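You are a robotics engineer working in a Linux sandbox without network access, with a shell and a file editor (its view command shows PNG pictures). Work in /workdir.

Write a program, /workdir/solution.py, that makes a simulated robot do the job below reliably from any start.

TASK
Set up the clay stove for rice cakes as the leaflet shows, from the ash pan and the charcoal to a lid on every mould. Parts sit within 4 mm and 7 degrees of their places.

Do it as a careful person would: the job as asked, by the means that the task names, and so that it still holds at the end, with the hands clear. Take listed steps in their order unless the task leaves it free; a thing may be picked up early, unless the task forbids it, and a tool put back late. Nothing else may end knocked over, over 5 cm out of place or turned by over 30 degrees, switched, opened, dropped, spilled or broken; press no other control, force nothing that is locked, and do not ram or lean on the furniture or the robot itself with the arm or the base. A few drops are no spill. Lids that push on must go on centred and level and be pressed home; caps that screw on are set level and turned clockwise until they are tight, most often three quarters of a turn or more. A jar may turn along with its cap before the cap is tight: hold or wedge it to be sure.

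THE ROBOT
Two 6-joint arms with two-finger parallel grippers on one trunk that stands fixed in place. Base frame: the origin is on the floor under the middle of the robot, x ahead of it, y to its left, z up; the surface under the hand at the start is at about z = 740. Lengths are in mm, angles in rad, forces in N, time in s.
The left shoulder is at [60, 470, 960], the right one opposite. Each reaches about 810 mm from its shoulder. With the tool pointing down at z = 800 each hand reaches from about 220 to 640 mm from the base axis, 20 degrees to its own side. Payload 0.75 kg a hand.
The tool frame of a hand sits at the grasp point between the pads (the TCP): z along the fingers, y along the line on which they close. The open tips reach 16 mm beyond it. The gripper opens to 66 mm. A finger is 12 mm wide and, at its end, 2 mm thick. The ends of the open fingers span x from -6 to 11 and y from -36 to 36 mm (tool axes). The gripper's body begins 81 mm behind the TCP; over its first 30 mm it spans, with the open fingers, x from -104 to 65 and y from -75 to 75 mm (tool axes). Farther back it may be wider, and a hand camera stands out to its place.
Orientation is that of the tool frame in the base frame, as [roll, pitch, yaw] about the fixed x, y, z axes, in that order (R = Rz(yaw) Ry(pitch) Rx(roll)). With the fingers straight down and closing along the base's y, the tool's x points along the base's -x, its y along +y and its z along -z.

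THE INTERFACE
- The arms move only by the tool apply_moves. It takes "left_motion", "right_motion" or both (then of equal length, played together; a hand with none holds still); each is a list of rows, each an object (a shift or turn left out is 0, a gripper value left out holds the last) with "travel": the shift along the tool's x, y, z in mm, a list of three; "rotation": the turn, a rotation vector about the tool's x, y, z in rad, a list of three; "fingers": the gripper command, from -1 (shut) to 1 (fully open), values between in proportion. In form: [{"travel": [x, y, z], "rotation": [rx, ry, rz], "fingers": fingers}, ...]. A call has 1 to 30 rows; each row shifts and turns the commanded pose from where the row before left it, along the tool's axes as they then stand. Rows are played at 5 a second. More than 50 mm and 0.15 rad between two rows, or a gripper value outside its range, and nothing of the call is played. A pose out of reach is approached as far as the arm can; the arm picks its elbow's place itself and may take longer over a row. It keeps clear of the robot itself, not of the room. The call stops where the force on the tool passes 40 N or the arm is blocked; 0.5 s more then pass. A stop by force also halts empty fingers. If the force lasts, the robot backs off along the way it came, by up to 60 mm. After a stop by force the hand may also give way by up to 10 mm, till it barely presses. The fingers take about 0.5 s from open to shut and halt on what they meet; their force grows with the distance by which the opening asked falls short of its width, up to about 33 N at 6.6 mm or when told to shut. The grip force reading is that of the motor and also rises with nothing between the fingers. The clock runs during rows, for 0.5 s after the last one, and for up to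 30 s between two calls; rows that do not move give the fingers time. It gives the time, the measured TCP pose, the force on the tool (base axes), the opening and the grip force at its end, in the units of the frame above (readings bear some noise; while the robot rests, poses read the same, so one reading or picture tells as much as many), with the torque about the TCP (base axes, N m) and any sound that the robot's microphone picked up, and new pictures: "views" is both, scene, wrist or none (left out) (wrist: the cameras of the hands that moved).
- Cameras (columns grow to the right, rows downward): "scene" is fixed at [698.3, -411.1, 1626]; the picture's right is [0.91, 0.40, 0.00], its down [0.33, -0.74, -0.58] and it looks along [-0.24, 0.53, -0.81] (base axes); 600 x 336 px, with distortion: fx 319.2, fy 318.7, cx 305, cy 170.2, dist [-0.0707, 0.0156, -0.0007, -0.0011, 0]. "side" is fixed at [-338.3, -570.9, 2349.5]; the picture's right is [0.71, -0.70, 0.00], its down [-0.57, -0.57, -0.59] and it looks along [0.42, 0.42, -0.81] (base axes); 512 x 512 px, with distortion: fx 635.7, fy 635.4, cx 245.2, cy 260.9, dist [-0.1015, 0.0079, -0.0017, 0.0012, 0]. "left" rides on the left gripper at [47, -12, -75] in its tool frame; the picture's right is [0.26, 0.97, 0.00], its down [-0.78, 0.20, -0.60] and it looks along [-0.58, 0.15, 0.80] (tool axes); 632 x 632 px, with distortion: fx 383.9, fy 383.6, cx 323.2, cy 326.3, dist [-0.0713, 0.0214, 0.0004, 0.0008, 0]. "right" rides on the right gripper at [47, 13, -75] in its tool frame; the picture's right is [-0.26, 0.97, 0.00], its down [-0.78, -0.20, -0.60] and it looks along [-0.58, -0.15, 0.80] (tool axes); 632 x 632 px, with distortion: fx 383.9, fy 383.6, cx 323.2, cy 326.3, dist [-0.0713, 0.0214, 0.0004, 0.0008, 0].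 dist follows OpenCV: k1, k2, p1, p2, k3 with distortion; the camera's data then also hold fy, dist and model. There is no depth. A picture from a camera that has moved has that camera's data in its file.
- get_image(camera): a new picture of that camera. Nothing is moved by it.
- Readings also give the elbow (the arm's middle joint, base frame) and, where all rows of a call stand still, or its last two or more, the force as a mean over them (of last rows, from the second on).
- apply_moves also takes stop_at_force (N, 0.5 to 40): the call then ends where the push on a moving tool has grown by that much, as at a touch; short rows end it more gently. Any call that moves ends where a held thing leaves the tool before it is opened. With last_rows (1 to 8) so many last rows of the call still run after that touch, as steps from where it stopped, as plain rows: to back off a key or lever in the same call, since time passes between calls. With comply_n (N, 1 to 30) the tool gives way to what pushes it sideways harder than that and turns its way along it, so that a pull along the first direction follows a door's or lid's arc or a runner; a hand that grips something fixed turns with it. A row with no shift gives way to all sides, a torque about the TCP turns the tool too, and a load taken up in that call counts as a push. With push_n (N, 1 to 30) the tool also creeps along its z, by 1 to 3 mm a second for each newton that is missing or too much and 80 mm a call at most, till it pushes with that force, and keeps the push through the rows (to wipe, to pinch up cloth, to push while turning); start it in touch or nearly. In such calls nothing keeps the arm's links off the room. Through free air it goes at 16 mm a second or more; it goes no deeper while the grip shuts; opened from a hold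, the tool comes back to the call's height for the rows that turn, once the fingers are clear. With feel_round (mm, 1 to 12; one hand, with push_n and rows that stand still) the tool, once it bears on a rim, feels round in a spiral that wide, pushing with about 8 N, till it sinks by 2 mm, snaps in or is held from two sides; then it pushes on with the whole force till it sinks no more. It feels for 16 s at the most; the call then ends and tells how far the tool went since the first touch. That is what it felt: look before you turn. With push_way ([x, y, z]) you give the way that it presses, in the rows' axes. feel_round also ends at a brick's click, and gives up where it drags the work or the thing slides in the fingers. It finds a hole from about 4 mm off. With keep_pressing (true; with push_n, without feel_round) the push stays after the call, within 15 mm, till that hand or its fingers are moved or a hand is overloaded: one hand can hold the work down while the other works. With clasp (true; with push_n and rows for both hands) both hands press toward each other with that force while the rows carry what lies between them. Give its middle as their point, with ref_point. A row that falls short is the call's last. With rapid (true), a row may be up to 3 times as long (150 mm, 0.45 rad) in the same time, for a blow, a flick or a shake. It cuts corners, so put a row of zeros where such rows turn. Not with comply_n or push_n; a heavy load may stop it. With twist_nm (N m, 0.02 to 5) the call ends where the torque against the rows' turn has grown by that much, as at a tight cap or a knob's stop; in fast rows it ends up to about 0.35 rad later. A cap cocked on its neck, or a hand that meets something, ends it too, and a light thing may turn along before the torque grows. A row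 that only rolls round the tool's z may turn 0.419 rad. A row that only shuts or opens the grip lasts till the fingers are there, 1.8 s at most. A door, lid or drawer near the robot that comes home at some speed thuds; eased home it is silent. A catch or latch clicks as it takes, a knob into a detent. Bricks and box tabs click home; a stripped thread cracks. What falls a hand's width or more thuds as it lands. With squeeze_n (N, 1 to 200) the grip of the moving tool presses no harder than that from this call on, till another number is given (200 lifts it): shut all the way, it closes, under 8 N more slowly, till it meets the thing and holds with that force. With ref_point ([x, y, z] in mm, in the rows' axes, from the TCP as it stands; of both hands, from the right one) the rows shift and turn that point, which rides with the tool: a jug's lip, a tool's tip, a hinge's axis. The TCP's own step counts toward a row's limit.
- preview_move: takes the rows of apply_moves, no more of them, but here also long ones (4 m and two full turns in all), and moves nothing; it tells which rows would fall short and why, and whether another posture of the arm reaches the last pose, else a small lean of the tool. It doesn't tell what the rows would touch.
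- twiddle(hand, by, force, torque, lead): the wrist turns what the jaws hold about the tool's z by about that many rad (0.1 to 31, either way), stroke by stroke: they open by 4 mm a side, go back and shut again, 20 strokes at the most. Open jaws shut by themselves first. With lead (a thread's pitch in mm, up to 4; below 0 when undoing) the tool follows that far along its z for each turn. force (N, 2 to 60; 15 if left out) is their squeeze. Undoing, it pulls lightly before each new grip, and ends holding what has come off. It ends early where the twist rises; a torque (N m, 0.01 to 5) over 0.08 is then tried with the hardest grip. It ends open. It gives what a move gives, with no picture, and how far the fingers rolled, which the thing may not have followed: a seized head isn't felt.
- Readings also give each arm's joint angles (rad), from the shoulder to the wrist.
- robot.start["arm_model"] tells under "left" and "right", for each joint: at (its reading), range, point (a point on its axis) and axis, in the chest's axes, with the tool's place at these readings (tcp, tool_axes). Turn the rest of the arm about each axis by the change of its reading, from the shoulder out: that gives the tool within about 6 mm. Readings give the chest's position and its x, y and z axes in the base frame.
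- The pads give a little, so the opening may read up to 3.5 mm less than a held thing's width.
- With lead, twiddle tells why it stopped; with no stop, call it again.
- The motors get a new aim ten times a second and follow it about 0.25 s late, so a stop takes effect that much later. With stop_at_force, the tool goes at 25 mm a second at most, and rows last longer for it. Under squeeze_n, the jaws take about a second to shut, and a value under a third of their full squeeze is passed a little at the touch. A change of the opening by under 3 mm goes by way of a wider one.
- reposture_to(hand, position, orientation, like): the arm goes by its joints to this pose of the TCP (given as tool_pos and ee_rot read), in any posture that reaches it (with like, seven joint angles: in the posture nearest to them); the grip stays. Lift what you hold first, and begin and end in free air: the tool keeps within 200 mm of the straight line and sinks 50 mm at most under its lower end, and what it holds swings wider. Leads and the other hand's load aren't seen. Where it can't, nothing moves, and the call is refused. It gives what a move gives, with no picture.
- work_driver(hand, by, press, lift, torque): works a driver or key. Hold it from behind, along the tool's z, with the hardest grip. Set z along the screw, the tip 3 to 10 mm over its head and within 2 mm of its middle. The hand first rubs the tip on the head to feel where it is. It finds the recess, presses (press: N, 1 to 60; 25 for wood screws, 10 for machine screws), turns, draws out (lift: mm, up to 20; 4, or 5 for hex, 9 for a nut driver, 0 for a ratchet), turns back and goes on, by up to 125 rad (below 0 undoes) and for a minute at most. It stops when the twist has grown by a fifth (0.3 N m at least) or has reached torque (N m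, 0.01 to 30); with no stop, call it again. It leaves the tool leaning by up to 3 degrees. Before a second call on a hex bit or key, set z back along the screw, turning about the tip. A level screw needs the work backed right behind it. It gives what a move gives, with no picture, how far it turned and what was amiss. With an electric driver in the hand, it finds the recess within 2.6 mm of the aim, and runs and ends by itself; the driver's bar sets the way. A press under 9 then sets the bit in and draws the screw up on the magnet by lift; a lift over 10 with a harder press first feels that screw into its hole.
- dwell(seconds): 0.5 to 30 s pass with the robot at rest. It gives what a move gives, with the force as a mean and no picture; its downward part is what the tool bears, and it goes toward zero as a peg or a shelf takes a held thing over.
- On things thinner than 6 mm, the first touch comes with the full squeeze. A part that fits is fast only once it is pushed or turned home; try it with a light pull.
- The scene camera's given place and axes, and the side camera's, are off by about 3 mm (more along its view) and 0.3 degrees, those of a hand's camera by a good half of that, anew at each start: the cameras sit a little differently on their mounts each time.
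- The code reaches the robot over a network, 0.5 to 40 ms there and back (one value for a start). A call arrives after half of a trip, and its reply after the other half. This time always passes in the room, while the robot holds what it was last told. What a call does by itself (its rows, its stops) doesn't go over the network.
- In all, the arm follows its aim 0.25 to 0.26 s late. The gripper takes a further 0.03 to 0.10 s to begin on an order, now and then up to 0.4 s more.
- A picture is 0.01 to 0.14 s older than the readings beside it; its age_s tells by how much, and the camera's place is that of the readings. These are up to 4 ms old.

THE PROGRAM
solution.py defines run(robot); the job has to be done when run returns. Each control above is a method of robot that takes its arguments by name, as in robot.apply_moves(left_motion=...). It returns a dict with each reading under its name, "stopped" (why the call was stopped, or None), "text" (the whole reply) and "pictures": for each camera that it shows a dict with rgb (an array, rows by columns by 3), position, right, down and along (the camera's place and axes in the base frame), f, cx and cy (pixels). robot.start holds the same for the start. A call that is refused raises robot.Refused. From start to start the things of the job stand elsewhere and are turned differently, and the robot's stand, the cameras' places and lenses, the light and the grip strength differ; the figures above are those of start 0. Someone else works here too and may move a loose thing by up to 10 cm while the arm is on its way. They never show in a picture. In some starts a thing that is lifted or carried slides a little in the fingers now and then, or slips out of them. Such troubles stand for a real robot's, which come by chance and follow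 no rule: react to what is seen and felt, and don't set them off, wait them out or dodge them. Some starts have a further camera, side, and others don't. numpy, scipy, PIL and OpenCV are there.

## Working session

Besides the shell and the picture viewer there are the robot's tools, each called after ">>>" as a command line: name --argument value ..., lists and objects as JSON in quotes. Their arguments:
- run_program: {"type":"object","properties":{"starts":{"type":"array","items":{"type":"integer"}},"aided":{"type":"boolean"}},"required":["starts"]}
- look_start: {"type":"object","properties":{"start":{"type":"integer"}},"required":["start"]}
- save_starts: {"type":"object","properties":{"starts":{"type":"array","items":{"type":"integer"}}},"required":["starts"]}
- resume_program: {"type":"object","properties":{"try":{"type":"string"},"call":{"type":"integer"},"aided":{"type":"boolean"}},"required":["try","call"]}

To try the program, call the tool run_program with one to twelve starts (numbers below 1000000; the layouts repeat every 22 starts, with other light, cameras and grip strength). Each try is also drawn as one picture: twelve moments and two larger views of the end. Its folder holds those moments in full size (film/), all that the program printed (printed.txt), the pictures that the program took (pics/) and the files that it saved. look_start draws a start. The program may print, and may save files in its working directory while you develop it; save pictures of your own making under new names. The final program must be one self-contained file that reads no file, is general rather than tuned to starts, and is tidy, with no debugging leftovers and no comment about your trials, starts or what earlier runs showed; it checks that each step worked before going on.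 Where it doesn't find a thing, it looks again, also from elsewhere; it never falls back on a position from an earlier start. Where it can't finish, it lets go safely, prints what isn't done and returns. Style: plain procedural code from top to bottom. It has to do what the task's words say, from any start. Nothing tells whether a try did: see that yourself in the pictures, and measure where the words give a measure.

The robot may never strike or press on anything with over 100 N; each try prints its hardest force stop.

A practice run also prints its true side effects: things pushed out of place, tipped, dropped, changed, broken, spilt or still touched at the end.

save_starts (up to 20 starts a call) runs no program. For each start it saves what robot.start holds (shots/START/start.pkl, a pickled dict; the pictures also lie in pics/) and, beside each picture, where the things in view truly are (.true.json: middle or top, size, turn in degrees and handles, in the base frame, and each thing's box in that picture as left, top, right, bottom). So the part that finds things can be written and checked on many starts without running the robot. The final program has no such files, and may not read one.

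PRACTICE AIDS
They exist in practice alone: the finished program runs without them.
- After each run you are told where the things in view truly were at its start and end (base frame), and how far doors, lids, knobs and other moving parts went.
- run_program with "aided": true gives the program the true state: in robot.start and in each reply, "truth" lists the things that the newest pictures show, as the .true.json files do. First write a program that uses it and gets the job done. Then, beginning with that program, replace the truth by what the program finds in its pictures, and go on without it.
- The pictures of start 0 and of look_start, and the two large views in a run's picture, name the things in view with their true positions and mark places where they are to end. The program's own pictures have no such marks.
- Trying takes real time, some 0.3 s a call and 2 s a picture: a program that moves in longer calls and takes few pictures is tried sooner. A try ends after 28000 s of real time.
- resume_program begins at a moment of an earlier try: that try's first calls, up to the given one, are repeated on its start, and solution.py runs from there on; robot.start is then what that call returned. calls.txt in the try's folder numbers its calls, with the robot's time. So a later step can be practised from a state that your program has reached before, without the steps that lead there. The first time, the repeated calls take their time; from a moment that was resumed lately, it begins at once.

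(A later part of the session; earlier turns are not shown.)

```bash
cd /workdir && sed -n 1010,1560p solution.py
```

```text
    view = arm.view = take_view(job, arm)
    view.effects = error_effects(arm)
    if arm.held:
        sight_held(job, view)
    sight_known(job, view)
    for kind in lacking(job):
        if seek or any(thing.misses for thing in parts(job, kind)):
            discover(job, view, kind)
    return view


# ---------------------------------------------------------------- planning

OPEN = 66.0
TABLE_BACK = 680.0
EASY_TORQUE = 10.0  # N m that a shoulder raises with strength to spare
TILTS = np.array([0, 8, 16, 22, 28, 32, 36, 40, 43, 46, 49, 52, 55]) * DEG
ROUND = np.arange(24) * 15 * DEG
SIGHT = np.array([-0.27, 0.0, 0.963])

# For each kind: how far the fingers open round it, from how far off it is looked at, the turns
# at which it fits its seat, and its holds. A hold is the point between the pads and the hand's
# heading, both in the part's axes, and the part's width there. Holds after the first one of a pan,
# mould or lid only serve to fetch it from an awkward place.
HANDLING = {
    'pan': Record(opening=36.0, distance=130, turns=[0],
                  holds=[((0, -57, 12.5), np.pi / 2, 12.2)] + [((side * 33.5, 10, 14), turn * np.pi / 2, 2.5)
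                                                              for side in (-1, 1) for turn in (-1, 1)]),
    'basket': Record(opening=50.0, distance=100, turns=None, holds=[((0, 0, 47), 0, 18.0)]),
    'plate': Record(opening=35.0, distance=150, turns=[0, np.pi],
                    holds=[(hole / 2 + 6.5 * UP, bearing(hole) + side * np.pi / 2, 20.5) for hole in HOLES[1:] for side in (-1, 1)]),
    'mould': Record(opening=OPEN, distance=70, turns=None, holds=[((0, 0, 20), 0, 56.0), ((-3, 0, 20), 0, 56.0)]),
    'lid': Record(opening=44.0, distance=70, turns=None, holds=[((0, 0, 26), 0, 17.8), ((-3, 0, 30), 0, 17.8)]),
}


def finger_points(opening):
    return np.vstack([finger_corners(opening, side)[:9] for side in (-1, 1)])


# The gripper's rail, its camera, the housing opposite the camera, and the wrist.
HAND_BODY = np.vstack([block((-26, 26), (-75, -50, -25, 0, 25, 50, 75), (-81, -100)),
                       block((43, 62), (-22, 0, 22), (-73, -90)), block((-65, -90, -104), (-25, 0, 25), (-85, -140)),
                       block((-32, 32), (-32, 32), (-130, -165, -200))])
OPEN_HAND = np.vstack([HAND_BODY, finger_points(OPEN), block((-22, 22), (-62, 62), (-50,))])


def is_round(kind):
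    return HANDLING[kind].turns is None


def rings_besides(job, *left_out):
    return solids_of([thing for thing in job.things if all(thing is not other for other in left_out)])


def rings_round(job, thing, on_stove):
    """What the fingers must keep clear of at a part. On the stove they may come close to the plate."""
    return rings_besides(job, thing, *parts(job, 'plate') * bool(on_stove))


def supposing(job, changed, *instead):
    """The job as it would be with a part left out, and others in its stead."""
    return Record(arms=job.arms, things=[thing for thing in job.things if thing is not changed] + list(instead))


def imagined(kind, pose):
    return Record(kind=kind, pose=pose, base=None)


def gaps(points, rings):
    """How far each point is from the parts."""
    radial = norm(points[:, None, :2] - rings[:, :2], axis=2)
    across = np.maximum(radial - rings[:, 3], rings[:, 2] - radial)
    upright = np.maximum(points[:, 2:] - rings[:, 5], rings[:, 4] - points[:, 2:])
    return np.maximum(across, upright).min(1, initial=500)


def stand_gap(points):
    """How far the points are from the robot's deck and the feet of its arms."""
    x, y, z = points[:, 0], np.abs(points[:, 1]), points[:, 2]
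    return min(np.max([x - 180, y - 630, z - 845], 0).min(), np.maximum(np.hypot(x - 60, y - 470) - 115, z - 960).min())


def room(arm, pose, q, opening, rings):
    """The least room that fingers, hand and forearm have to spare at this pose and these joints."""
    _, elbow, wrist, as_read = links(q)
    body = np.vstack([carried(pose, HAND_BODY), np.linspace(wrist, elbow, 8)[:6] + arm.shoulder - 38 * UP])
    hand = np.vstack([carried(pose, OPEN_HAND), carried(as_read, OPEN_HAND) + arm.shoulder])
    return min(gaps(carried(pose, finger_points(opening)), rings).min() - 1, gaps(body, rings).min() - 4,
               body[:, 2].min() - TABLE - 4, leaflet_gap(arm, body), stand_gap(hand))


def backed_off(pose, distance):
    return shifted(pose, distance * (0.25 * UP - 0.75 * pose[:3, 2]))


def failures(arm, pose, within):
    """How often the arm has had trouble near this pose."""
    return sum(norm(pose[:3, 3] - bad[:3, 3]) < within and np.trace(pose[:3, :3].T @ bad[:3, :3]) > 2.85 for bad in arm.failed_at)


def effort(arm, poses, opening, rings, mass=0.0):
    """How awkward these poses are for the arm with a load of that mass. Infinite where one cannot be taken."""
    total = 0
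    for pose in poses:
        if norm(pose[:3, 3] - pose[:3, 2] * HAND - arm.shoulder) > WRIST_REACH + 25:
            return np.inf
        q = joints_for(arm, pose, 1)
        spare = joint_room(q)
        gap = room(arm, pose, q, opening, rings) + arm.daring if spare > 0 else -1
        if gap < 0:
            return np.inf
        overhang = max(carried(pose, HAND_BODY)[:, 0].max() - TABLE_BACK, 0)
        strain = torques(arm, q)[0][1] + 9.81 * mass * norm(pose[:2, 3] - arm.shoulder[:2]) / 1000
        total = max(total, 6 * abs(q[5]) + 6 * abs(q[3]) + 150 * max(0.25 - spare, 0) + 3 * max(11 - gap, 0)
                    + 0.4 * overhang + 15 * failures(arm, pose, 150) + 40 * max(strain - EASY_TORQUE, 0))
    return total


def easiest(options):
    """The (effort, ...) option of least effort, or None."""
    return min((option for option in options if option[0] < np.inf), key=lambda option: option[0], default=None)


def pinch(point, heading, tilt):
    return frame(point, hand_axes(heading, tilt)) @ frame(-PAD)


def pick_pose(thing, hold, heading):
    """The tool's pose for a hold. A round part is taken at any heading."""
    if is_round(thing.kind):
        point = carried(hold, PAD) * UP
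        return frame(carried(place(thing), point) - point, rot_z(heading)) @ hold
    return (place(thing) if lean_of(place(thing)) > 3 * DEG else upright(place(thing))) @ hold


def headings_for(arm, point, hold, zero):
    """Headings to try at a round part. A hand that is much tilted has to point away from its shoulder."""
    if hold[2, 2] < -np.cos(30 * DEG):
        return ROUND + zero
    return bearing(point - arm.shoulder) + np.arange(-56, 57, 7) * DEG


def best_pick(job, arm, thing, hold):
    """The easiest heading at which the arm can take a part by this hold, but for those that have failed twice."""
    rings = rings_round(job, thing, thing.base)
    headings = headings_for(arm, spot(thing), hold, bearing(place(thing.base or thing)[:3, 0])) if is_round(thing.kind) else [0]
    poses = [(pick_pose(thing, hold, heading), heading) for heading in headings]
    return easiest((effort(arm, [pose, backed_off(pose, 50)], HANDLING[thing.kind].opening, rings, MASS[thing.kind]), heading)
                   for pose, heading in poses if failures(arm, pose, 30) < 2 + arm.daring / 4)


def best_drop(job, arm, kind, hold, target, leaving=None):
    """The easiest turn at which the arm can set a part down at the target."""
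    how = HANDLING[kind]
    rings = rings_round(job, leaving, target[2, 3] > TABLE + 100)
    zero = bearing(target[:3, 0])
    turns = headings_for(arm, target[:3, 3], hold, zero) - zero if is_round(kind) else how.turns
    poses = [(target @ frame(0, rot_z(turn)) @ hold, turn) for turn in turns]
    return easiest((effort(arm, [pose, shifted(pose, 35 * UP)], how.opening, rings, MASS[kind]), turn) for pose, turn in poses)


def ways_to_take(job, thing, tilts, fetching):
    """The ways in which an arm can take the part, by growing tilt, each with its effort."""
    holds = HANDLING[thing.kind].holds
    proper = len(holds) if thing.kind == 'plate' else 1
    for tilt in tilts:
        for arm in job.arms:
            for i, (point, heading, width) in enumerate(holds if fetching else holds[:proper]):
                hold = pinch(point, heading, tilt)
                pick = best_pick(job, arm, thing, hold)
                if pick:
                    yield tilt / DEG + pick[0] + 12 * (i >= proper), Record(arm=arm, thing=thing, hold=hold, width=width, heading=pick[1], tilt=tilt)


def plan_move(job, ways, target, drop=best_drop):
    """The easiest of these ways to take a part that also lets it be set down at the target, or None."""
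    options = []
    for cost, plan in ways:
        if options and plan.tilt / DEG + 15 > easiest(options)[0]:
            break
        end = drop(job, plan.arm, plan.thing.kind, plan.hold, target, plan.thing)
        if end:
            options.append((cost + end[0], Record(**vars(plan), turn=end[1], target=target)))
    return easiest(options)


def fetches(job, thing):
    """The easiest ways to take a part only to set it down elsewhere on the table."""
    return sorted(sorted(ways_to_take(job, thing, TILTS, True), key=lambda way: way[0])[:10], key=lambda way: way[1].tilt)


def free_spots(job, kind, remoteness, leaving=None, suits=lambda pose: True):
    """Poses with room for a part on the stretch of table that the parts first stood on, nearest first."""
    rings, body, poses = rings_besides(job, leaving), np.vstack(HULLS[kind]), []
    grid = block(np.arange(job.stove_home[0] + 145 - max(RADIUS[kind], 80), 205 + RADIUS[kind], -20), np.arange(-600, 950, 20), [TABLE])
    for point in sorted(grid[gaps(grid + 5 * UP, rings) > RADIUS[kind] + (25 if is_round(kind) else -10)], key=remoteness):
        if cv2.pointPolygonTest(job.field, tuple(point[:2]), True) > 45 - RADIUS[kind] and all(norm(point - pose[:3, 3]) > 50 for pose in poses):
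            turned = [frame(point, rot_z(turn)) for turn in {'pan': ROUND[::3], 'plate': ROUND[:12:3]}.get(kind, [0])]
            poses += [pose for pose in turned if gaps(carried(pose, body), rings).min() > 7 and suits(pose)]
    return poses


def plan_clearing(job, thing, out_of_the_way):
    """A plan that moves a part to a near spot that is out of the way, or None."""
    spots = free_spots(job, thing.kind, lambda point: norm(point - spot(thing)), thing, out_of_the_way)
    ways = fetches(job, thing)
    return easiest(filter(None, (plan_move(job, ways, pose) for pose in spots[:8])))


def aloft(arm, pose, height):
    """The pose raised to a height and drawn in from the back of the table."""
    out = pose[:3, 3] - arm.shoulder
    reach = 570 + HAND * max(pose[:2, 2] @ out[:2] / norm(out[:2]) - 0.3, 0)
    lifted = shifted(pose, max(height - pose[2, 3], 0) * UP - max(norm(out[:2]) - reach, 0) * way(bearing(out)))
    return within_reach(arm, lifted)


def route(job, arm, goal):
    """The lowest way to the goal that keeps the hand and what it holds clear of everything.

    A held part goes just over the small parts as far as it can, so that it has less far to fall.
    """
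    start, rings, low = tool(arm), rings_besides(job), []
    load = carried(arm.grasp, np.vstack(HULLS[arm.held.kind])) if arm.held else PAD[None]

    def spare(pose):
        q, points = joints_for(arm, pose, 1), carried(pose, load)
        return min(room(arm, pose, q, OPEN, rings), gaps(points, rings).min(), stand_gap(points),
                   leaflet_gap(arm, points), 22 + 400 * joint_room(q))

    height = TABLE + 48 + start[2, 3] - carried(start, load)[:, 2].min()
    if arm.held and start[2, 3] < height < goal[2, 3]:
        first, last = aloft(arm, start, height), aloft(arm, shifted(goal, (height - goal[2, 3]) * UP), height)
        rise = line(start, first, 35)
        clear = list(takewhile(lambda pose: spare(pose) > 10 and spare(shifted(pose, 60 * UP)) > 22, rise + swing(arm, first, last, 12)))
        if len(clear) > len(rise) + 4:
            low, start = rise + swing(arm, first, clear[-1]), clear[-1]
    wanted, ways = min(22, spare(start) - 2, spare(goal) - 2), []
    for height in TABLE + (np.arange(70, 271, 12.5) if arm.held else np.array([70, 100, 140, 180, 220, 270])):
        first, last = aloft(arm, start, height), aloft(arm, goal, height)
        across = swing(arm, first, last)
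        poses = line(start, first, 35) + across + line(last, goal, 30)
        least = min(min(map(spare, poses)) - wanted, min(map(spare, across[1:-2]), default=22) - 22)
        ways.append((-least, poses))
        if least >= 0:
            break
    return low + easiest(ways)[1]


def view_pose(arm, target, distance, heading, tilt):
    """The tool's pose at which the camera has the target at that distance, clear of the fingers."""
    axes = hand_axes(heading, tilt)
    side = 1 if arm.name == 'right' else -1
    offset = np.array([47, 12.5 * side, -76]) + distance * (SIGHT - [0, 0.07 * side, 0])
    return within_reach(arm, frame(np.array(target) - axes @ offset, axes))


def best_view(job, arm, target, distance, headings=ROUND, tilts=(-15, 0, 15, 30)):
    """The easiest pose from which the arm sees the target and stays well clear of the parts, or None."""
    rings, options = rings_besides(job) + [0, 0, -25, 25, 0, 25], []
    for heading in headings:
        for tilt in tilts:
            pose = view_pose(arm, target, distance, heading, tilt * DEG)
            askew = np.cross(carried(inv(pose @ arm.mount), target), inv(arm.mount)[:3, :3] @ SIGHT)
            options.append((effort(arm, [pose], OPEN, rings) + 0.3 * abs(tilt) + 0.4 * norm(askew), pose))
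    return easiest(options)


# ---------------------------------------------------------------- going and looking

PARKED = {'left': frame((330, 620, 1040), hand_axes(20 * DEG, 0)), 'right': frame((310, -490, 1040), hand_axes(0, 0))}

# Places on the table to look at, with the hand's heading and tilt in degrees.
SURVEY = [('left', 340, 560, 10, -12), ('left', 480, 350, -70, -8), ('left', 340, 150, 10, -15),
          ('right', 400, -80, 100, -10), ('right', 400, -260, 10, -12), ('right', 620, -130, 30, 0),
          ('right', 340, 60, 30, -10), ('right', 470, -400, -50, -8), ('left', 620, 200, -30, 0),
          ('left', 520, 580, 0, -10), ('left', 380, 800, 70, -10)]


def move(job, arm, poses, **options):
    if not follow(job, arm, poses, **options):
        raise Trouble(f'the {arm.name} arm was stopped: {job.reply["stopped"] or "out of reach"}')


def settle(job, arm, pose, within, tries=4):
    """Corrects the tool's place until it is that close across, and twice that close in height."""
    for _ in range(tries):
        if norm(miss(arm, pose) * [1, 1, 0.5]) < within:
            break
        move(job, arm, [pose])


def park(job, arm):
    if not arm.parked:
        move(job, arm, route(job, arm, PARKED[arm.name]))
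        arm.parked = True


def go(job, arm, goal, **options):
    """Takes the tool to a pose in free air, with the other arm out of the way."""
    for each in job.arms:
        if each.adrift:
            anchor(job, each)
        if each is not arm:
            park(job, each)
    move(job, arm, route(job, arm, goal), **options)


def look_from(job, arm, pose, seek=False):
    go(job, arm, pose, picture=True, opening=None if arm.held else OPEN)
    return look(job, arm, seek)


def look_at(job, target, distance, **choices):
    """Looks at a place with the arm that does so more easily."""
    views = [(best_view(job, arm, target, distance, **choices), arm) for arm in job.arms]
    best = easiest((view[0] + 15 * arm.parked, view[1], arm) for view, arm in views if view)
    return best and look_from(job, best[2], best[1], seek=True)


def look_for(job, thing, distance, headings=ROUND):
    """Looks where a part should be. A pan in the stove shows only from the front."""
    if thing.kind == 'pan' and thing.base:
        headings = bearing(place(thing)[:3, 1]) + np.array([-25, 0, 25]) * DEG
        look_at(job, carried(place(thing), [0, -50, 20]), 0.8 * distance, headings=headings, tilts=(15, 25, 35))
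    else:
        look_at(job, spot(thing) + {'stove': 100, 'plate': 50}.get(thing.kind, 0) * UP, distance, headings=headings)


def survey(job, kinds):
    """Looks over the whole table, in up to three rounds, until the map has every part of these kinds."""
    for shift, turn in ((0, 0), (-45, 35), (45, -35)):
        for name, x, y, heading, tilt in SURVEY:
            if set(kinds) & set(lacking(job)):
                arm = job.arms[name == 'right']
                look_from(job, arm, view_pose(arm, [x, y + shift, TABLE], 400, (heading + turn) * DEG, tilt * DEG), seek=True)


def take_stock(job):
    """Seeks the parts that have gone missing: first near where they were, then all over the table."""
    if any(thing.misses for thing in job.things):
        for distance, headings in ((300, ROUND), (400, ROUND[3::6]), (240, ROUND[::6])):
            for thing in sorted(job.things, key=lambda thing: thing.kind != 'stove'):
                if thing.misses and thing.kind in lacking(job):
                    look_for(job, thing, distance, headings)
        survey(job, [thing.kind for thing in job.things if thing.misses])
    for thing in [thing for thing in job.things if thing.misses]:
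        if thing.kind == 'stove':
            raise Trouble('the stove was not found again')
        forget(job, thing)


# ---------------------------------------------------------------- taking and setting down

def holding(arm):
    return bool(arm.held) and max(arm.plan.width - 6, arm.plan.width / 2) < arm.opening < arm.plan.width + 5


def check_hold(arm):
    """Makes sure from the opening that the part is still in the fingers."""
    if not holding(arm):
        raise Trouble(f'the {arm.held.kind} slipped out of the fingers')


def check_level(arm):
    """Makes sure that the held part has not swung so far that the hand would hit something on setting it level."""
    check_hold(arm)
    if lean_of(arm.plan.hold @ arm.grasp) > 11 * DEG:
        raise Trouble(f'the {arm.held.kind} has swung in the fingers')


def check_stove(job, *views):
    """Makes sure that the stove is not missing, and that it or a part on it showed in one of these views."""
    marks = [thing for thing in job.things if thing.kind == 'stove' or thing.seated]
    if stove_of(job).misses or (views and not any(thing.seen == view.time for thing in marks for view in views)):
        stove_of(job).misses += 1
        raise Trouble('the stove is not where it was seen')


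def carry(job, arm, poses, **options):
    """Moves the held part, and looks at it and at what lies ahead."""
    move(job, arm, poses, picture=True, **options)
    look(job, arm)
    check_hold(arm)


def cramped(arm, pose, kind, rings):
    """Whether the hand would touch something on taking or leaving that kind of part at this pose."""
    return room(arm, pose, joints_for(arm, pose), HANDLING[kind].opening, rings) + arm.daring < -4


def check_pick(job, plan, planned):
    """Makes sure from the last picture that the part can be taken as planned, and gives the tool's pose for that."""
    arm, thing = plan.arm, plan.thing
    view = look(job, arm)
    pose = pick_pose(thing, plan.hold, plan.heading)
    if thing.seen != view.time:
        thing.misses += 1
        raise Trouble(f'the {thing.kind} is not where it was seen')
    if norm(pose[:3, 3] - planned[:3, 3]) > 15:
        raise Trouble(f'the {thing.kind} has moved')
    if cramped(arm, pose, thing.kind, rings_round(job, thing, thing.base)):
        raise Trouble(f'something has come in the way of the {thing.kind}')
    return pose


def lift_off(job, arm, pose):
    """Lifts the part that has been gripped at this pose. From under the stove's flaring wall it is first drawn out."""
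    axis = spot(stove_of(job))[:2]
    hull = carried(pose @ arm.grasp, np.vstack(HULLS[arm.held.kind]))
    tucked = 130 - norm(hull[:, :2] - axis, axis=1).min()
    if tucked > 0 and norm(hull[:, :2].mean(0) - axis) > 135:
        pose = shifted(pose, tucked * way(bearing(hull[:, :2].mean(0) - axis)) + 4 * UP)
        move(job, arm, line(tool(arm), pose, 10), touching=True)
    carry(job, arm, line(tool(arm), shifted(pose, 35 * UP), 14))


def sink(job, arm, poses):
    """Lowers the fingers round a part and tells whether they got down. Friction yields to one more push, a part does not."""
    move(job, arm, poses, touching=True)
    short = miss(arm, poses[-1])[2]
    if short > 4:
        move(job, arm, [shifted(poses[-1], -min(short, 7) * UP)], touching=True)
    return miss(arm, poses[-1])[2] < 4


def take(job, plan):
    """Looks at the part from close by, takes it and lifts it."""
    arm, thing, how = plan.arm, plan.thing, HANDLING[plan.thing.kind]
    pose = pick_pose(thing, plan.hold, plan.heading)
    go(job, arm, within_reach(arm, backed_off(pose, how.distance)), picture=True, opening=OPEN)
    pose = check_pick(job, plan, pose)
    if how.distance > 70:
        move(job, arm, line(tool(arm), backed_off(pose, 50), 30), picture=True)
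        pose = check_pick(job, plan, pose)
    above = backed_off(pose, 22)
    move(job, arm, line(tool(arm), above, 30), opening=how.opening)
    settle(job, arm, above, 2.0)
    if not sink(job, arm, line(above, pose, 12)):
        loosen(job, thing, 8, 5 * DEG)
        raise Trouble(f'the fingers landed on the {thing.kind}')
    settle(job, arm, pose, 1.6, 2)
    taken_at = tool(arm)
    grip(job, arm, 0)
    if not max(plan.width - 5, plan.width / 2) < arm.opening < plan.width + 3:
        loosen(job, thing, 8, 5 * DEG)
        raise Trouble(f'the fingers missed the {thing.kind}')
    arm.grasp = inv(taken_at) @ pose @ inv(plan.hold)
    arm.grasp[1, 3] = inv(plan.hold)[1, 3]
    arm.held, arm.plan, arm.mishaps = thing, plan, 0
    forget(job, thing)
    if not (thing.kind == 'pan' and thing.base):
        lift_off(job, arm, pose)


def let_go(job, arm, base=None):
    """Opens the fingers and puts the part on the map where it was."""
    kind, pose = arm.held.kind, tool(arm) @ arm.grasp
    arm.held = None
    grip(job, arm, min(arm.plan.width + 12, OPEN))
    if base:
        return remember(job, kind, inv(place(base)) @ pose, [2.5] * 3 + [2 / RADIUS[kind]] * 3, base, 1)
    return remember(job, kind, on_table(pose), ON_TABLE * [3, 3, 1, 1, 1, 0.05], None, 1)


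def step_back(job, arm, distance):
    """Draws the open hand off what it has set down, and looks at it."""
    start = tool(arm)
    clear = shifted(start, 16 * UP)
    move(job, arm, line(start, clear, 12), touching=True)
    move(job, arm, line(clear, within_reach(arm, backed_off(clear, distance - 16)), 30), picture=True, opening=OPEN)
    return look(job, arm)


def set_aside(job, arm, target, turn):
    """Sets the held part down on the table."""
    kind = arm.held.kind

    def pose_at(height):
        return shifted(upright(target, turn) @ inv(arm.grasp), height * UP)

    if norm(miss(arm, pose_at(0))) > 45:
        look_from(job, arm, within_reach(arm, pose_at(35)))
        check_hold(arm)
        if cramped(arm, pose_at(0), kind, rings_besides(job)):
            raise Trouble(f'the hand has no room to set the {kind} down')
    move(job, arm, line(tool(arm), pose_at(0), 10), touching=True)
    let_go(job, arm)
    step_back(job, arm, HANDLING[kind].distance)


def shift_part(job, plan):
    take(job, plan)
    set_aside(job, plan.arm, plan.target, plan.turn)


def set_in(job, plan, seat):
    """Carries the held part over its seat, looks at both, and lowers it in without pressing on what is below."""
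    arm, entry = plan.arm, seat.entry

    def pose_at(height):
        return shifted(upright(aim_at(job, seat), plan.turn) @ inv(arm.grasp), height * UP)

    first = look_from(job, arm, within_reach(arm, pose_at(max(entry + 25, LEVEL['plate'] - LEVEL[seat.kind] + 20))))
    check_level(arm)
    check_stove(job)
    carry(job, arm, line(tool(arm), pose_at(entry), 14))
    check_stove(job, first, arm.view)
    settle(job, arm, pose_at(entry), 1.2)
    move(job, arm, line(pose_at(entry), pose_at(4), 7))
    tips_gap = gaps(carried(pose_at(0), finger_points(OPEN)), solids_of(parts(job, 'plate'))).min()
    last = pose_at(np.clip(1.5 - tips_gap, 0.5, 3))
    for _ in range(3):
        settle(job, arm, pose_at(4), 0.8, 3)
        move(job, arm, [last], touching=True)
        if norm(miss(arm, last)[:2]) < 1:
            break
    thing = let_go(job, arm, stove_of(job))
    step_back(job, arm, HANDLING[seat.kind].distance)
    return thing


def note_fall(job, arm):
    """Puts a part that has slipped out on the map below the hand, to be sought there."""
    kind, stove, pose = arm.held.kind, stove_of(job), upright(tool(arm) @ arm.grasp)
    on_stove = inv(stove.pose) @ pose
    if norm(on_stove[:2, 3]) < (182 if kind == 'pan' else 120):
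        on_stove[2, 3] = LEVEL.get(kind, 5)
        fallen = remember(job, kind, on_stove, [6, 6, 5, 0.1, 0.1, 0.1], stove)
    else:
        fallen = remember(job, kind, on_table(pose), ON_TABLE * [8, 8, 1, 1, 1, 0.1])
    fallen.misses, arm.held = 1, None


def put_down(job, arm):
    """Sets the held part down on the table: where it is if it hangs low and clear, or else on the nearest free spot."""
    pose, kind, rings = tool(arm) @ arm.grasp, arm.held.kind, rings_besides(job)
    clear = gaps(carried(on_table(pose), np.vstack(HULLS[kind])), rings).min() > 3
    arm.mishaps += 1
    if arm.mishaps == 1 and pose[2, 3] < TABLE + 40 and clear and not cramped(arm, on_table(pose) @ inv(arm.grasp), kind, rings):
        return set_aside(job, arm, on_table(pose), 0)
    lift_clear(job, arm)
    spots = free_spots(job, kind, lambda point: norm(point - pose[:3, 3]))[:40]
    drops = [(best_drop(job, arm, kind, inv(arm.grasp), target), target) for target in spots]
    best = easiest((drop[0] + 0.3 * norm((target - pose)[:3, 3]), target, drop[1]) for drop, target in drops if drop)
    if not best:
        raise Trouble(f'there is no room to put the {kind} down')
    set_aside(job, arm, best[1], best[2])
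```

```bash
cd /workdir && sed -n 1560,2100p solution.py
```

```text
def lift_clear(job, arm):
    if tool(arm)[2, 3] < TABLE + 220:
        follow(job, arm, line(tool(arm), within_reach(arm, backed_off(tool(arm), 45)), 15), touching=True)


def recover(job):
    """After a trouble, empties both hands and lifts them clear."""
    for arm in sorted(job.arms, key=lambda arm: bool(arm.held)):
        if not arm.parked:
            arm.failed_at.append(tool(arm))
        if arm.held and not holding(arm):
            note_fall(job, arm)
        if not arm.held:
            grip(job, arm, max(arm.opening + 8, 30) if arm.opening < 58 else OPEN)
            lift_clear(job, arm)
        elif arm.held.kind == 'pan' and in_doorway(job, arm):
            leave_pan(job, arm)
        else:
            put_down(job, arm)


# ---------------------------------------------------------------- the stove and the ash pan

# The doorway is only 3 mm wider than the pan. So the pan goes in askew, one corner first, is laid
# against that corner's jamb and only then straightened. Each row gives, for the pan's nose: the
# distance from home, the height over the sill, the shift to the side and the skew in degrees.
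PAN_WAY = np.array([(140, 45, -2.5, 13), (128, 16, -2.5, 13), (128, -3, -2.5, 13),
                    (126, 2.3, -2.5, 13), (122.5, 2.3, -2.5, 13), (119.5, 2.3, -2.5, 13),
                    (116, 2.3, -2.5, 13), (112, 1.8, -2.5, 13), (108.5, 1, -1.5, 13), (106, 0.5, 1.5, 13), (104, 0, 4, 13),
                    (101.5, 0, 4.5, 10), (99, 0, 5, 7), (96, 0, 5, 4.5), (92, 0, 4, 2), (87, 0, 2, 0),
                    (60, 0, 0, 0), (30, 0, 0, 0), (0, 0, 0, 0)])
PAN_DOWN, PAN_AIM, PAN_CORNER, PAN_STRAIGHTEN = PAN_WAY[:3], PAN_WAY[3:6], PAN_WAY[6:11], PAN_WAY[11:16]

# Changes to that way for second tries.
PAN_RETRIES = np.array([(0, 0, 0, 0), (0, -1.5, 0, 0), (0, 1.5, 0, 0), (0, 0, 2.5, 0), (0, 0, -2.5, 0), (0, -3, 0, 0), (0, 3, 0, 0)])

# Dragged by its rim, the stove turns about a point this far beyond its middle, and trails the hand.
DRAG_PIVOT, DRAG_LAG = 75.0, 3 * DEG


def find_doorway(job):
    """The notches give the stove's turn but for half a round. A look at its wall settles that."""
    for distance in (270, 320, 230):
        stove, options = stove_of(job), []
        for flip in (0, np.pi):
            pose = upright(stove.pose, flip)
            headings = bearing(pose[:3, 1]) + np.array([-40, -20, 0, 20, 40]) * DEG
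            for arm in job.arms:
                view = best_view(job, arm, carried(pose, [0, -110, 35]), distance, headings, (15, 25))
                options += [(view[0], view[1], arm, flip)] if view else []
        if not options:
            continue
        _, pose, arm, flip = easiest(options)
        view = look_from(job, arm, pose)
        pose = inv(camera(arm)) @ upright(stove.pose, flip)
        score = match(view, np.r_[JAMBS, LINTEL], pose)
        if stove.seen == view.time and in_sight(view, JAMBS, pose).mean() > 0.7 and not 0.25 < score < 0.4:
            if (score > 0.3) == bool(flip):
                turn_half_round(job, stove)
            return
    raise Trouble("the stove's opening was not found")


def pan_drawn(out, rise=0, side=0, skew=0):
    """The pan's pose from its home, for a row of its way. Its handle goes up as it comes out."""
    dip = 2 * DEG * np.clip((out - 15) / 50, 0, 1)
    return frame(PAN_NOSE + [side, -out, rise], rot_z(skew * DEG) @ rot_x(-dip)) @ frame(-PAN_NOSE)


def pan_way(job, arm, kind, hold, target, *ignored):
    """The effort of sliding the pan home along its own axis, or None. A nearly straight wrist steers badly."""
    poses = [target @ pan_drawn(*row) for row in PAN_WAY[[0, 2, 10, 15, 16, 18]]]
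    swept = np.vstack([carried(pose, np.vstack(HULLS[kind])) for pose in poses])
    if gaps(swept, rings_besides(job, stove_of(job), *ignored)).min() < 0:
        return None
    straight = 150 * max(0.45 - joints_for(arm, poses[1] @ hold, 1)[4], 0)
    return easiest([(straight + effort(arm, [pose @ hold for pose in poses[:2] + poses[3::2]], 24, rings_besides(job, *ignored)), 0.0)])


def pans_lane(stove_pose):
    """Points that the pan and the hand pass on their way into the stove."""
    hand = carried(pinch(*HANDLING['pan'].holds[0][:2], 28 * DEG), np.vstack([HAND_BODY, finger_points(24)]))
    points = np.vstack(HULLS['pan'] + [hand])
    return np.vstack([carried(stove_pose @ PAN_HOME @ pan_drawn(*row), points) for row in PAN_WAY[[2, 10, 15, 16, 17]]])


def in_pans_way(job, stove_pose):
    lane = pans_lane(stove_pose)
    return [thing for thing in job.things if thing.kind not in ('stove', 'pan') and gaps(lane, solids_of([thing])).min() < 12]


def turn_wanted(job):
    """The turn of the stove after which the pan can be slid in with room to spare, best the way of the last turn."""
    stove, pan = stove_of(job), parts(job, 'pan')[0]
    arm, turns = nearer_arm(job, place(pan)), np.arange(-180, 180, 5) * DEG
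    efforts = np.full(len(turns), np.inf)
    for i, turn in enumerate(turns):
        pose = upright(stove.pose, turn)
        crowd, lane = in_pans_way(job, pose), pans_lane(pose)
        clearing = sum(10 + 0.3 * max(RADIUS[thing.kind] - norm(lane - spot(thing), axis=1).min(), 0) for thing in crowd)
        for tilt in TILTS[3:5]:
            found = pan_way(job, arm, 'pan', pinch(*HANDLING['pan'].holds[0][:2], tilt), pose @ PAN_HOME, pan, *crowd)
            efforts[i] = min(efforts[i], found[0] + tilt / DEG + clearing) if found else efforts[i]
    options = [(efforts[len(turns) // 2] - 15, 0.0)]
    for spread in (0, 1, 2):
        worst = np.max([np.roll(efforts, step) for step in range(-spread, spread + 1)], 0)
        options += zip(worst + 20 * (2 - spread) + (0.15 + 0.5 * (turns * job.last_turn < 0)) * np.abs(turns) / DEG, turns)
    if not easiest(options):
        raise Trouble('there is no room to slide the pan in')
    return easiest(options)[1]


def crampedness(job, shift):
    """How hard the small parts round the stove are to fetch, were the stove shifted so and full of lids."""
    stove = stove_of(job)
    pose = shifted(stove.pose, shift)
    total = 2 * max(norm(pose[:3, 3] - job.stove_home) - 42, 0) + 3 * max(135 - gaps(pose[None, :3, 3] + 5 * UP, rings_besides(job, stove))[0], 0)
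    for thing in parts(job, 'mould') + parts(job, 'lid'):
        if norm(spot(thing) - job.stove_home) < (340 if spot(thing)[0] > job.stove_home[0] + 60 else 240):
            alone = Record(arms=job.arms, things=[imagined('stove', pose), imagined('all lids', pose)])
            total += min([cost for cost, _ in islice(ways_to_take(alone, thing, TILTS[::2], True), 4)] + [200])
    return total


def stove_goal(job):
    """The spot, within 4 cm of where the stove stands, at which it is least in the way."""
    shifts = [np.zeros(3)] + [length * way(angle * DEG) for length in (20, 38) for angle in (90, 135, 180)]
    return spot(stove_of(job)) + min(shifts, key=lambda shift: crampedness(job, shift) + 0.3 * norm(shift))


def rim_places(job):
    """The directions from the stove's middle in which its rim can be pinched, clear of the notches."""
    return [stove_of(job).pose[:3, :3] @ way(angle) for angle in ROUND if abs(np.sin(angle)) > 0.3]


def turning_strokes(job, by):
    """The strokes that turn the stove by an angle, each with a cost for where it takes the stove."""
    stove, strokes = stove_of(job), []
    for out in rim_places(job):
        steps = [spun(np.eye(4), spot(stove) - DRAG_PIVOT * out, by * share) for share in eased(int(abs(by) / (3.5 * DEG)) + 2)]
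        after = carried(steps[-1], spot(stove))
        astray = norm(after - job.stove_goal) + max(after[0] - job.stove_home[0] - 15, 0)
        strokes.append((astray + 2 * max(150 - gaps(after[None] + 5 * UP, rings_besides(job, stove))[0], 0), out, steps))
    return strokes


def pulling_strokes(job, shift):
    """The strokes that shift the stove, best by the rim that leads."""
    steps = [frame(shift * (1 + 4 / norm(shift)) * share) for share in eased(int(norm(shift) / 8) + 2)]
    return [(100 * norm(out - shift / norm(shift)), out, steps) for out in rim_places(job) if abs(out @ shift) > 0.8 * norm(shift)]


def drag_stove(job, strokes, insist=False):
    """Pinches the stove's rim and drags it by the easiest of these strokes. To insist is to add what the soft arm gave."""
    stove, options = stove_of(job), []
    rings = rings_besides(job, stove)
    for cost, out, steps in strokes:
        for arm in job.arms:
            for side in (-1, 1):
                for tilt in (0, 15 * DEG):
                    start = pinch(spot(stove) + 120 * out + 118 * UP, bearing(out) + side * np.pi / 2, tilt)
                    poses = [backed_off(start, 50), start, steps[len(steps) // 2] @ start, steps[-1] @ start]
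                    options.append((cost + effort(arm, poses, 36, rings) + 15 * arm.parked + tilt / DEG, arm, inv(stove.pose) @ start, steps))
    if not easiest(options):
        raise Trouble("the stove's rim is out of reach")
    _, arm, hold, steps = easiest(options)
    before = stove.pose
    check_stove(job, look_from(job, arm, within_reach(arm, backed_off(stove.pose @ hold, 110))))
    stove = stove_of(job)
    if norm(spot(stove) - before[:3, 3]) > 15:
        raise Trouble('the stove has moved')
    start = stove.pose @ hold
    move(job, arm, line(tool(arm), backed_off(start, 16), 30), opening=36)
    settle(job, arm, backed_off(start, 16), 2.0)
    move(job, arm, line(tool(arm), start, 8), touching=True)
    grip(job, arm, 0)
    stove.misses = 1
    if not 7 < arm.opening < 30:
        raise Trouble("the fingers missed the stove's rim")
    start = tool(arm)
    end = steps[-1] @ start
    if follow(job, arm, [step @ start for step in steps], touching=True) and insist:
        follow(job, arm, line(end, shifted(end, -miss(arm, end) * [1, 1, 0]), 8), touching=True)
    stove.pose = on_table(tool(arm) @ inv(start) @ stove.pose)
    loosen(job, stove, 10, 6 * DEG)
    play(job, arm, [resting_command(arm)])
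    grip(job, arm, 40)
    move(job, arm, line(tool(arm), within_reach(arm, shifted(tool(arm), 50 * UP)), 20))
    take_stock(job)


def make_way_for_pan(job):
    """Turns the stove's opening toward free table, pulls it out of the arms' way, and clears its opening."""
    for _ in range(10):
        turn, shift = turn_wanted(job), (job.stove_goal - spot(stove_of(job))) * [1, 1, 0]
        if turn:
            job.last_turn = turn
            drag_stove(job, turning_strokes(job, turn / np.ceil(abs(turn) / (36 * DEG)) + DRAG_LAG * np.sign(turn)))
        elif job.pulls < 3 and norm(shift) > 10 and crampedness(job, np.zeros(3)) > crampedness(job, shift) + 15:
            job.pulls += 1
            drag_stove(job, pulling_strokes(job, shift), insist=True)
        else:
            break
    lane = pans_lane(stove_of(job).pose)
    for thing in in_pans_way(job, stove_of(job).pose):
        best = plan_clearing(job, thing, lambda pose: gaps(lane, solids_of([imagined(thing.kind, pose)])).min() > 18)
        if best:
            shift_part(job, best[1])


def doubt_stove(job):
    """Marks the stove to be measured afresh by its notches, as it may have been pushed round."""
    loosen(job, stove_of(job), 4, 5 * DEG)
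    stove_of(job).misses = 1


def check_doorway(job, plan):
    """Looks from where the hand will hold the pan, and makes sure that the jambs are where the map has them."""
    check_stove(job, look_from(job, plan.arm, plan.target @ pan_drawn(*PAN_WAY[0]) @ plan.hold))
    stove = stove_of(job)
    jambs = stove.found.on_edge[np.isin(stove.found.edges[:, 0], JAMBS[:, 0])]
    if jambs.sum() < 0.55 * len(jambs):
        doubt_stove(job)
        take_stock(job)
        find_doorway(job)
        raise Trouble("the stove's opening is not where it was seen")
    if norm(carried(stove.pose, PAN_HOME[:3, 3]) - plan.target[:3, 3]) > 15:
        raise Trouble('the stove has moved')


def pan_nose(job, arm):
    """Where the nose of the held pan is: its distance from home, its height over the sill and its shift to the side."""
    side, along, rise = carried(inv(upright(stove_of(job).pose) @ PAN_HOME) @ tool(arm) @ arm.grasp, PAN_NOSE) - PAN_NOSE
    return np.array([-along, rise, side])


def in_doorway(job, arm):
    out, rise, side = pan_nose(job, arm)
    return out < 120 and abs(rise) < 15 and abs(side) < 30


def leave_pan(job, arm):
    """Lets go of the pan in the stove and draws the hand back."""
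    thing = let_go(job, arm, stove_of(job))
    doubt_stove(job)
    thing.misses = 1
    out = shifted(tool(arm), -45 * tool(arm)[:3, 2])
    move(job, arm, line(tool(arm), out, 15), touching=True)
    move(job, arm, line(out, backed_off(out, 50), 30), opening=OPEN)
    return thing


def enter_doorway(job, arm, pose_at, offset):
    """Aims the pan at the doorway by sight and feeds its nose in. Tells whether it went in."""
    carry(job, arm, line(tool(arm), pose_at(PAN_DOWN[2]), 10))
    for _ in range(3):
        for i, row in enumerate(PAN_AIM + offset):
            (carry if i else move)(job, arm, [pose_at(row)])
        if (np.abs(pan_nose(job, arm) - row[:3]) < [5, 1.3, 2.5]).all():
            break
    check_stove(job)
    for rows, slack in ((PAN_CORNER, 6.5), (PAN_STRAIGHTEN, 7)):
        move(job, arm, [pose_at(row) for row in rows + offset], touching=True)
        if pan_nose(job, arm)[0] > rows[-1, 0] + slack:
            loosen(job, stove_of(job), 3, 0.5 * DEG)
            return False
    return True


def slide_in(job, plan, seat):
    """Brings the held pan to the doorway and slides it home. Where it is held up, it draws back and aims once more."""
    arm = plan.arm

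    def pose_at(row):
        return seat_pose(job, seat) @ pan_drawn(*row) @ inv(arm.grasp)

    def draw_back():
        if in_doorway(job, arm):
            by = (pan_nose(job, arm)[0] - PAN_DOWN[-1, 0]) * seat_pose(job, seat)[:3, 1]
            move(job, arm, line(tool(arm), shifted(tool(arm), by), 10), touching=True)

    if not plan.thing.base:
        look_from(job, arm, pose_at(PAN_DOWN[0]))
        check_level(arm)
        check_stove(job)
        move(job, arm, line(tool(arm), pose_at(PAN_DOWN[1]), 14))
    if pan_nose(job, arm)[0] > 95:
        for offset in (0, PAN_RETRIES[job.refusals % len(PAN_RETRIES)]):
            draw_back()
            if enter_doorway(job, arm, pose_at, offset):
                break
        else:
            draw_back()
            doubt_stove(job)
            job.refusals += 1
            raise Trouble('the pan did not go into the opening')
    start = pan_nose(job, arm)[0]
    move(job, arm, [pose_at([start - (start + 5) * share]) for share in eased(int(start / 12) + 2)], touching=True)
    return leave_pan(job, arm)


# ---------------------------------------------------------------- the job

def list_seats():
    """The places to fill, in the leaflet's order. Each lies on the stove or on the part in another."""
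    def seat(kind, under, pose, entry, play=0.0):
        return Record(kind=kind, under=under, pose=pose, entry=entry, play=play, part=None, searches=0)

    plate = seat('plate', None, frame(LEVEL['plate'] * UP), 15)
    moulds = [seat('mould', plate, frame(hole + (LEVEL['mould'] - LEVEL['plate']) * UP), 16, 0.8) for hole in HOLES]
    lids = [seat('lid', mould, frame((LEVEL['lid'] - LEVEL['mould']) * UP), 10, 1.5) for mould in moulds]
    return [seat('pan', None, PAN_HOME, 0), seat('basket', None, frame(LEVEL['basket'] * UP), 13), plate] + moulds + lids


def seat_pose(job, seat):
    return upright(place(seat.under.part if seat.under else stove_of(job))) @ seat.pose


def astray(job, point):
    """How far a point is, sideways, from where the nearest mould stands when all is centred."""
    return min(((point - hole) * [1, 1, 0] for hole in carried(upright(stove_of(job).pose), HOLES)), key=norm)


def aim_at(job, seat):
    """The seat's pose, moved within its play so as to make up for the parts below."""
    pose = seat_pose(job, seat)
    off = astray(job, pose[:3, 3])
    return shifted(pose, -off * min(0.6, seat.play / (norm(off) + 1e-9)))


def misfit(job, thing, seat):
    """How far the part is from its seat, as a share of the 4 mm and 7 degrees allowed.

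    The plate is judged at its holes, as their places depend on its turn. The doorway guides the pan,
    so its depth counts most.
    """
    off = inv(seat_pose(job, seat)) @ place(thing)
    turn = 0 if is_round(thing.kind) else wrap(bearing(off[:3, 0]), np.pi)
    shift = norm(off[:3, 3] * ([0.4, 0.8, 0.4] if thing.kind == 'pan' else [1, 1, 0.7])) + 67 * abs(turn) * (thing.kind == 'plate')
    if seat.under:
        shift = max(shift, norm(astray(job, spot(thing))))
    return max(shift / 4, max(abs(turn), lean_of(off)) / (7 * DEG))


def claim(job, seat, allowed):
    """Gives the seat to a part that was seen to sit in it, if there is one."""
    for thing in parts(job, seat.kind):
        if thing.base and thing.seen and not thing.seated and not thing.misses and misfit(job, thing, seat) < allowed:
            seat.part, thing.seated = thing, True
            return True
    return False


def plan_relay(job, seat, thing, tilts, drop):
    """A plan that brings a part to a spot from which an arm can take it on to the seat, or None."""
    target, ways, options = seat_pose(job, seat), fetches(job, thing), []
    if not ways:
        return None
    shoulders = easiest(ways)[1].arm.shoulder, nearer_arm(job, target).shoulder
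    spots = free_spots(job, thing.kind, lambda point: sum(norm(point - shoulder) ** 4 for shoulder in shoulders), thing)
    for pose in [on_table(target @ pan_drawn(135))] * (seat.kind == 'pan') + spots:
        first, moved = len(options) < 4 and plan_move(job, ways, pose), imagined(thing.kind, pose)
        then = supposing(job, thing, moved)
        onward = first and plan_move(then, ways_to_take(then, moved, tilts, False), target, drop)
        options += [(first[0] + 2 * onward[0], first[1])] if onward else []
    return easiest(options)


def plan_unblocking(job, thing):
    """A plan that moves the nearest small part that can be moved away from this one, or None."""
    others = [other for other in parts(job, 'mould') + parts(job, 'lid') if other is not thing and not other.base]
    for other in sorted(others, key=lambda other: norm(spot(other) - spot(thing))):
        best = norm(spot(other) - spot(thing)) < 200 and plan_clearing(job, other, lambda pose: norm(pose[:3, 3] - spot(thing)) > 220)
        if best:
            return best
    return None


def nearer_arm(job, pose):
    return min(job.arms, key=lambda arm: norm(arm.shoulder - pose[:3, 3]))


def choose(job, seat):
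    """A plan for the seat, and whether it leads right there.

    If none does, a part is first moved on the table. Only where that fails too are the margins round the hand cut.
    """
    drop, target = pan_way if seat.kind == 'pan' else best_drop, seat_pose(job, seat)
    tilts = TILTS[3:7] if seat.kind == 'pan' else TILTS[:6]
    loose = sorted((thing for thing in parts(job, seat.kind) if not thing.seated),
                   key=lambda thing: norm(spot(thing) - nearer_arm(job, target).shoulder) - 1000 * bool(thing.base))
    planners = (lambda thing: plan_move(job, ways_to_take(job, thing, tilts, False), target, drop),
                lambda thing: plan_relay(job, seat, thing, tilts, drop), lambda thing: plan_unblocking(job, thing))
    for daring in (0, 4, 9):
        for arm in job.arms:
            arm.daring = daring
        for planner in planners:
            best = next(filter(None, map(planner, loose)), None)
            if best:
                return best[1], planner is planners[0]
    raise Trouble(f'no arm can bring a {seat.kind} to its place')


def try_to_fill(job, seat, allowed):
    take_stock(job)
    if claim(job, seat, allowed):
        return
    if all(thing.seated for thing in parts(job, seat.kind)):
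        survey(job, [seat.kind])
    if all(thing.seated for thing in parts(job, seat.kind)):
        seat.searches += 1
        raise Trouble(f'no loose {seat.kind} was found')
    if seat.kind == 'pan' and not any(thing.base for thing in job.things):
        make_way_for_pan(job)
    plan, direct = choose(job, seat)
    if not direct:
        return shift_part(job, plan)
    if seat.kind == 'pan' and not plan.thing.base:
        check_doorway(job, plan)
    take(job, plan)
    thing = (slide_in if seat.kind == 'pan' else set_in)(job, plan, seat)
    thing.misses = int(not thing.seen)
    take_stock(job)
    claim(job, seat, allowed)


def attempt(job, step, *details):
    """Does a step, after clearing up what the one before left undone. Tells whether it went through."""
    try:
        if job.troubled:
            recover(job)
        job.troubled = False
        step(job, *details)
    except (Trouble, job.robot.Refused) as trouble:
        print(trouble)
        job.troubled = True
    return not job.troubled


def fill(job, seat):
    """Works at a seat until a part is seen to sit in it, asking less of it at each try."""
    job.kind = seat.kind
    for allowed in np.linspace(0.42 if seat.kind == 'plate' else 0.7, 0.9, 10):
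        if not seat.part and seat.searches < 2:
            attempt(job, try_to_fill, seat, allowed)
    note_covers(job)
    return bool(seat.part)


def note_covers(job):
    """Marks the seated parts that others hide."""
    for seat in job.seats:
        above = [other for other in job.seats if other.under is seat or (seat.kind, other.kind) == ('basket', 'plate')]
        if seat.part:
            seat.part.covered = bool(above) and all(other.part for other in above)


def inspect(job, kind):
    """Looks afresh at the seated parts of a kind, and frees the seats of those that do not sit well."""
    seats = [seat for seat in job.seats if seat.kind == kind and seat.part and not seat.part.covered]
    for seat in seats:
        seat.part.seen = None
        loosen(job, seat.part, 2, 1.5 * DEG)
    for distance in (230, 280, 200):
        unseen = [seat.part for seat in seats if not seat.part.seen]
        if unseen and kind == 'pan':
            look_for(job, unseen[0], distance)
        elif unseen:
            look_at(job, np.mean([spot(thing) for thing in unseen], 0), distance)
    for seat in seats:
        if not seat.part.seen or misfit(job, seat.part, seat) > 0.9:
            print(f'a {kind} does not sit well')
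            seat.part.seated, seat.part.misses, seat.part = False, int(not seat.part.seen), None
    note_covers(job)


def find_parts(job):
    survey(job, COUNT)
    if not parts(job, 'stove'):
        raise Trouble('the stove was not found')
    job.stove_home = spot(stove_of(job)).copy()
    for arm in job.arms:
        arm.leaflet = job.stove_home[:2] + [150, 15]
    for thing in [thing for thing in job.things if leaflet_gap(job.arms[0], spot(thing)[None]) < 0]:
        forget(job, thing)
    survey(job, COUNT)
    job.field = cv2.convexHull(np.float32([spot(thing) + RADIUS[thing.kind] * way(a) for thing in job.things for a in ROUND])[:, :2].copy())
    find_doorway(job)
    job.stove_goal = stove_goal(job)


def set_up(job):
    """Fills the seats kind by kind and inspects them, and at last inspects the pan once more."""
    for kind in ('pan', 'basket', 'plate', 'mould', 'lid', 'pan'):
        seats = [seat for seat in job.seats if seat.kind == kind]
        for _ in range(3):
            if not all(seat.part or fill(job, seat) for seat in seats):
                return
            if kind not in ('basket', 'plate'):
                attempt(job, inspect, kind)
            if all(seat.part for seat in seats):
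                break
        else:
            return


def withdraw(job):
    for arm in job.arms:
        go(job, arm, PARKED[arm.name])
        arm.parked = True


def run(robot):
    job = Record(robot=robot, arms=[new_arm('left'), new_arm('right')], things=[], seats=list_seats(), kind=None,
                 troubled=False, last_turn=0.0, pulls=0, refusals=0, doubt=np.diag(np.tile(ERROR_SPREAD, 2) ** 2))
    note(job, robot.start)
    for arm in job.arms:
        arm.command = ideal_joints(arm, read_pose(job, arm))
        take_view(job, arm)
    if any(attempt(job, find_parts) for _ in range(3)):
        set_up(job)
    finish(job)


def finish(job):
    """Takes the hands clear and tells what is not done. A part that cannot be set down is let go low over what is below."""
    if not any(attempt(job, withdraw) for _ in range(3)):
        for arm in job.arms:
            if arm.held:
                rows = [{'travel': (read_pose(job, arm)[:3, :3].T @ [0, 0, -10]).tolist()}] * 30
                note(job, job.robot.apply_moves(**{arm.name + '_motion': rows}, stop_at_force=12))
                arm.command, arm.held = ideal_joints(arm, read_pose(job, arm)), None
            grip(job, arm, OPEN)
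            lift_clear(job, arm)
    undone = [seat.kind for seat in job.seats if not seat.part]
    print('Not done: ' + ', '.join(f'{undone.count(kind)} {kind}' for kind in COUNT if kind in undone) if undone else 'The stove is set up.')
```

```bash
cd /workdir && cp solution.py tmp/solution_031.py && md5sum solution.py && ls runs/025_start110
```

```text
84c23359300ca38e7936e02a70f1e483  solution.py
calls.txt
film
film.png
pics
printed.txt
solution.py
```

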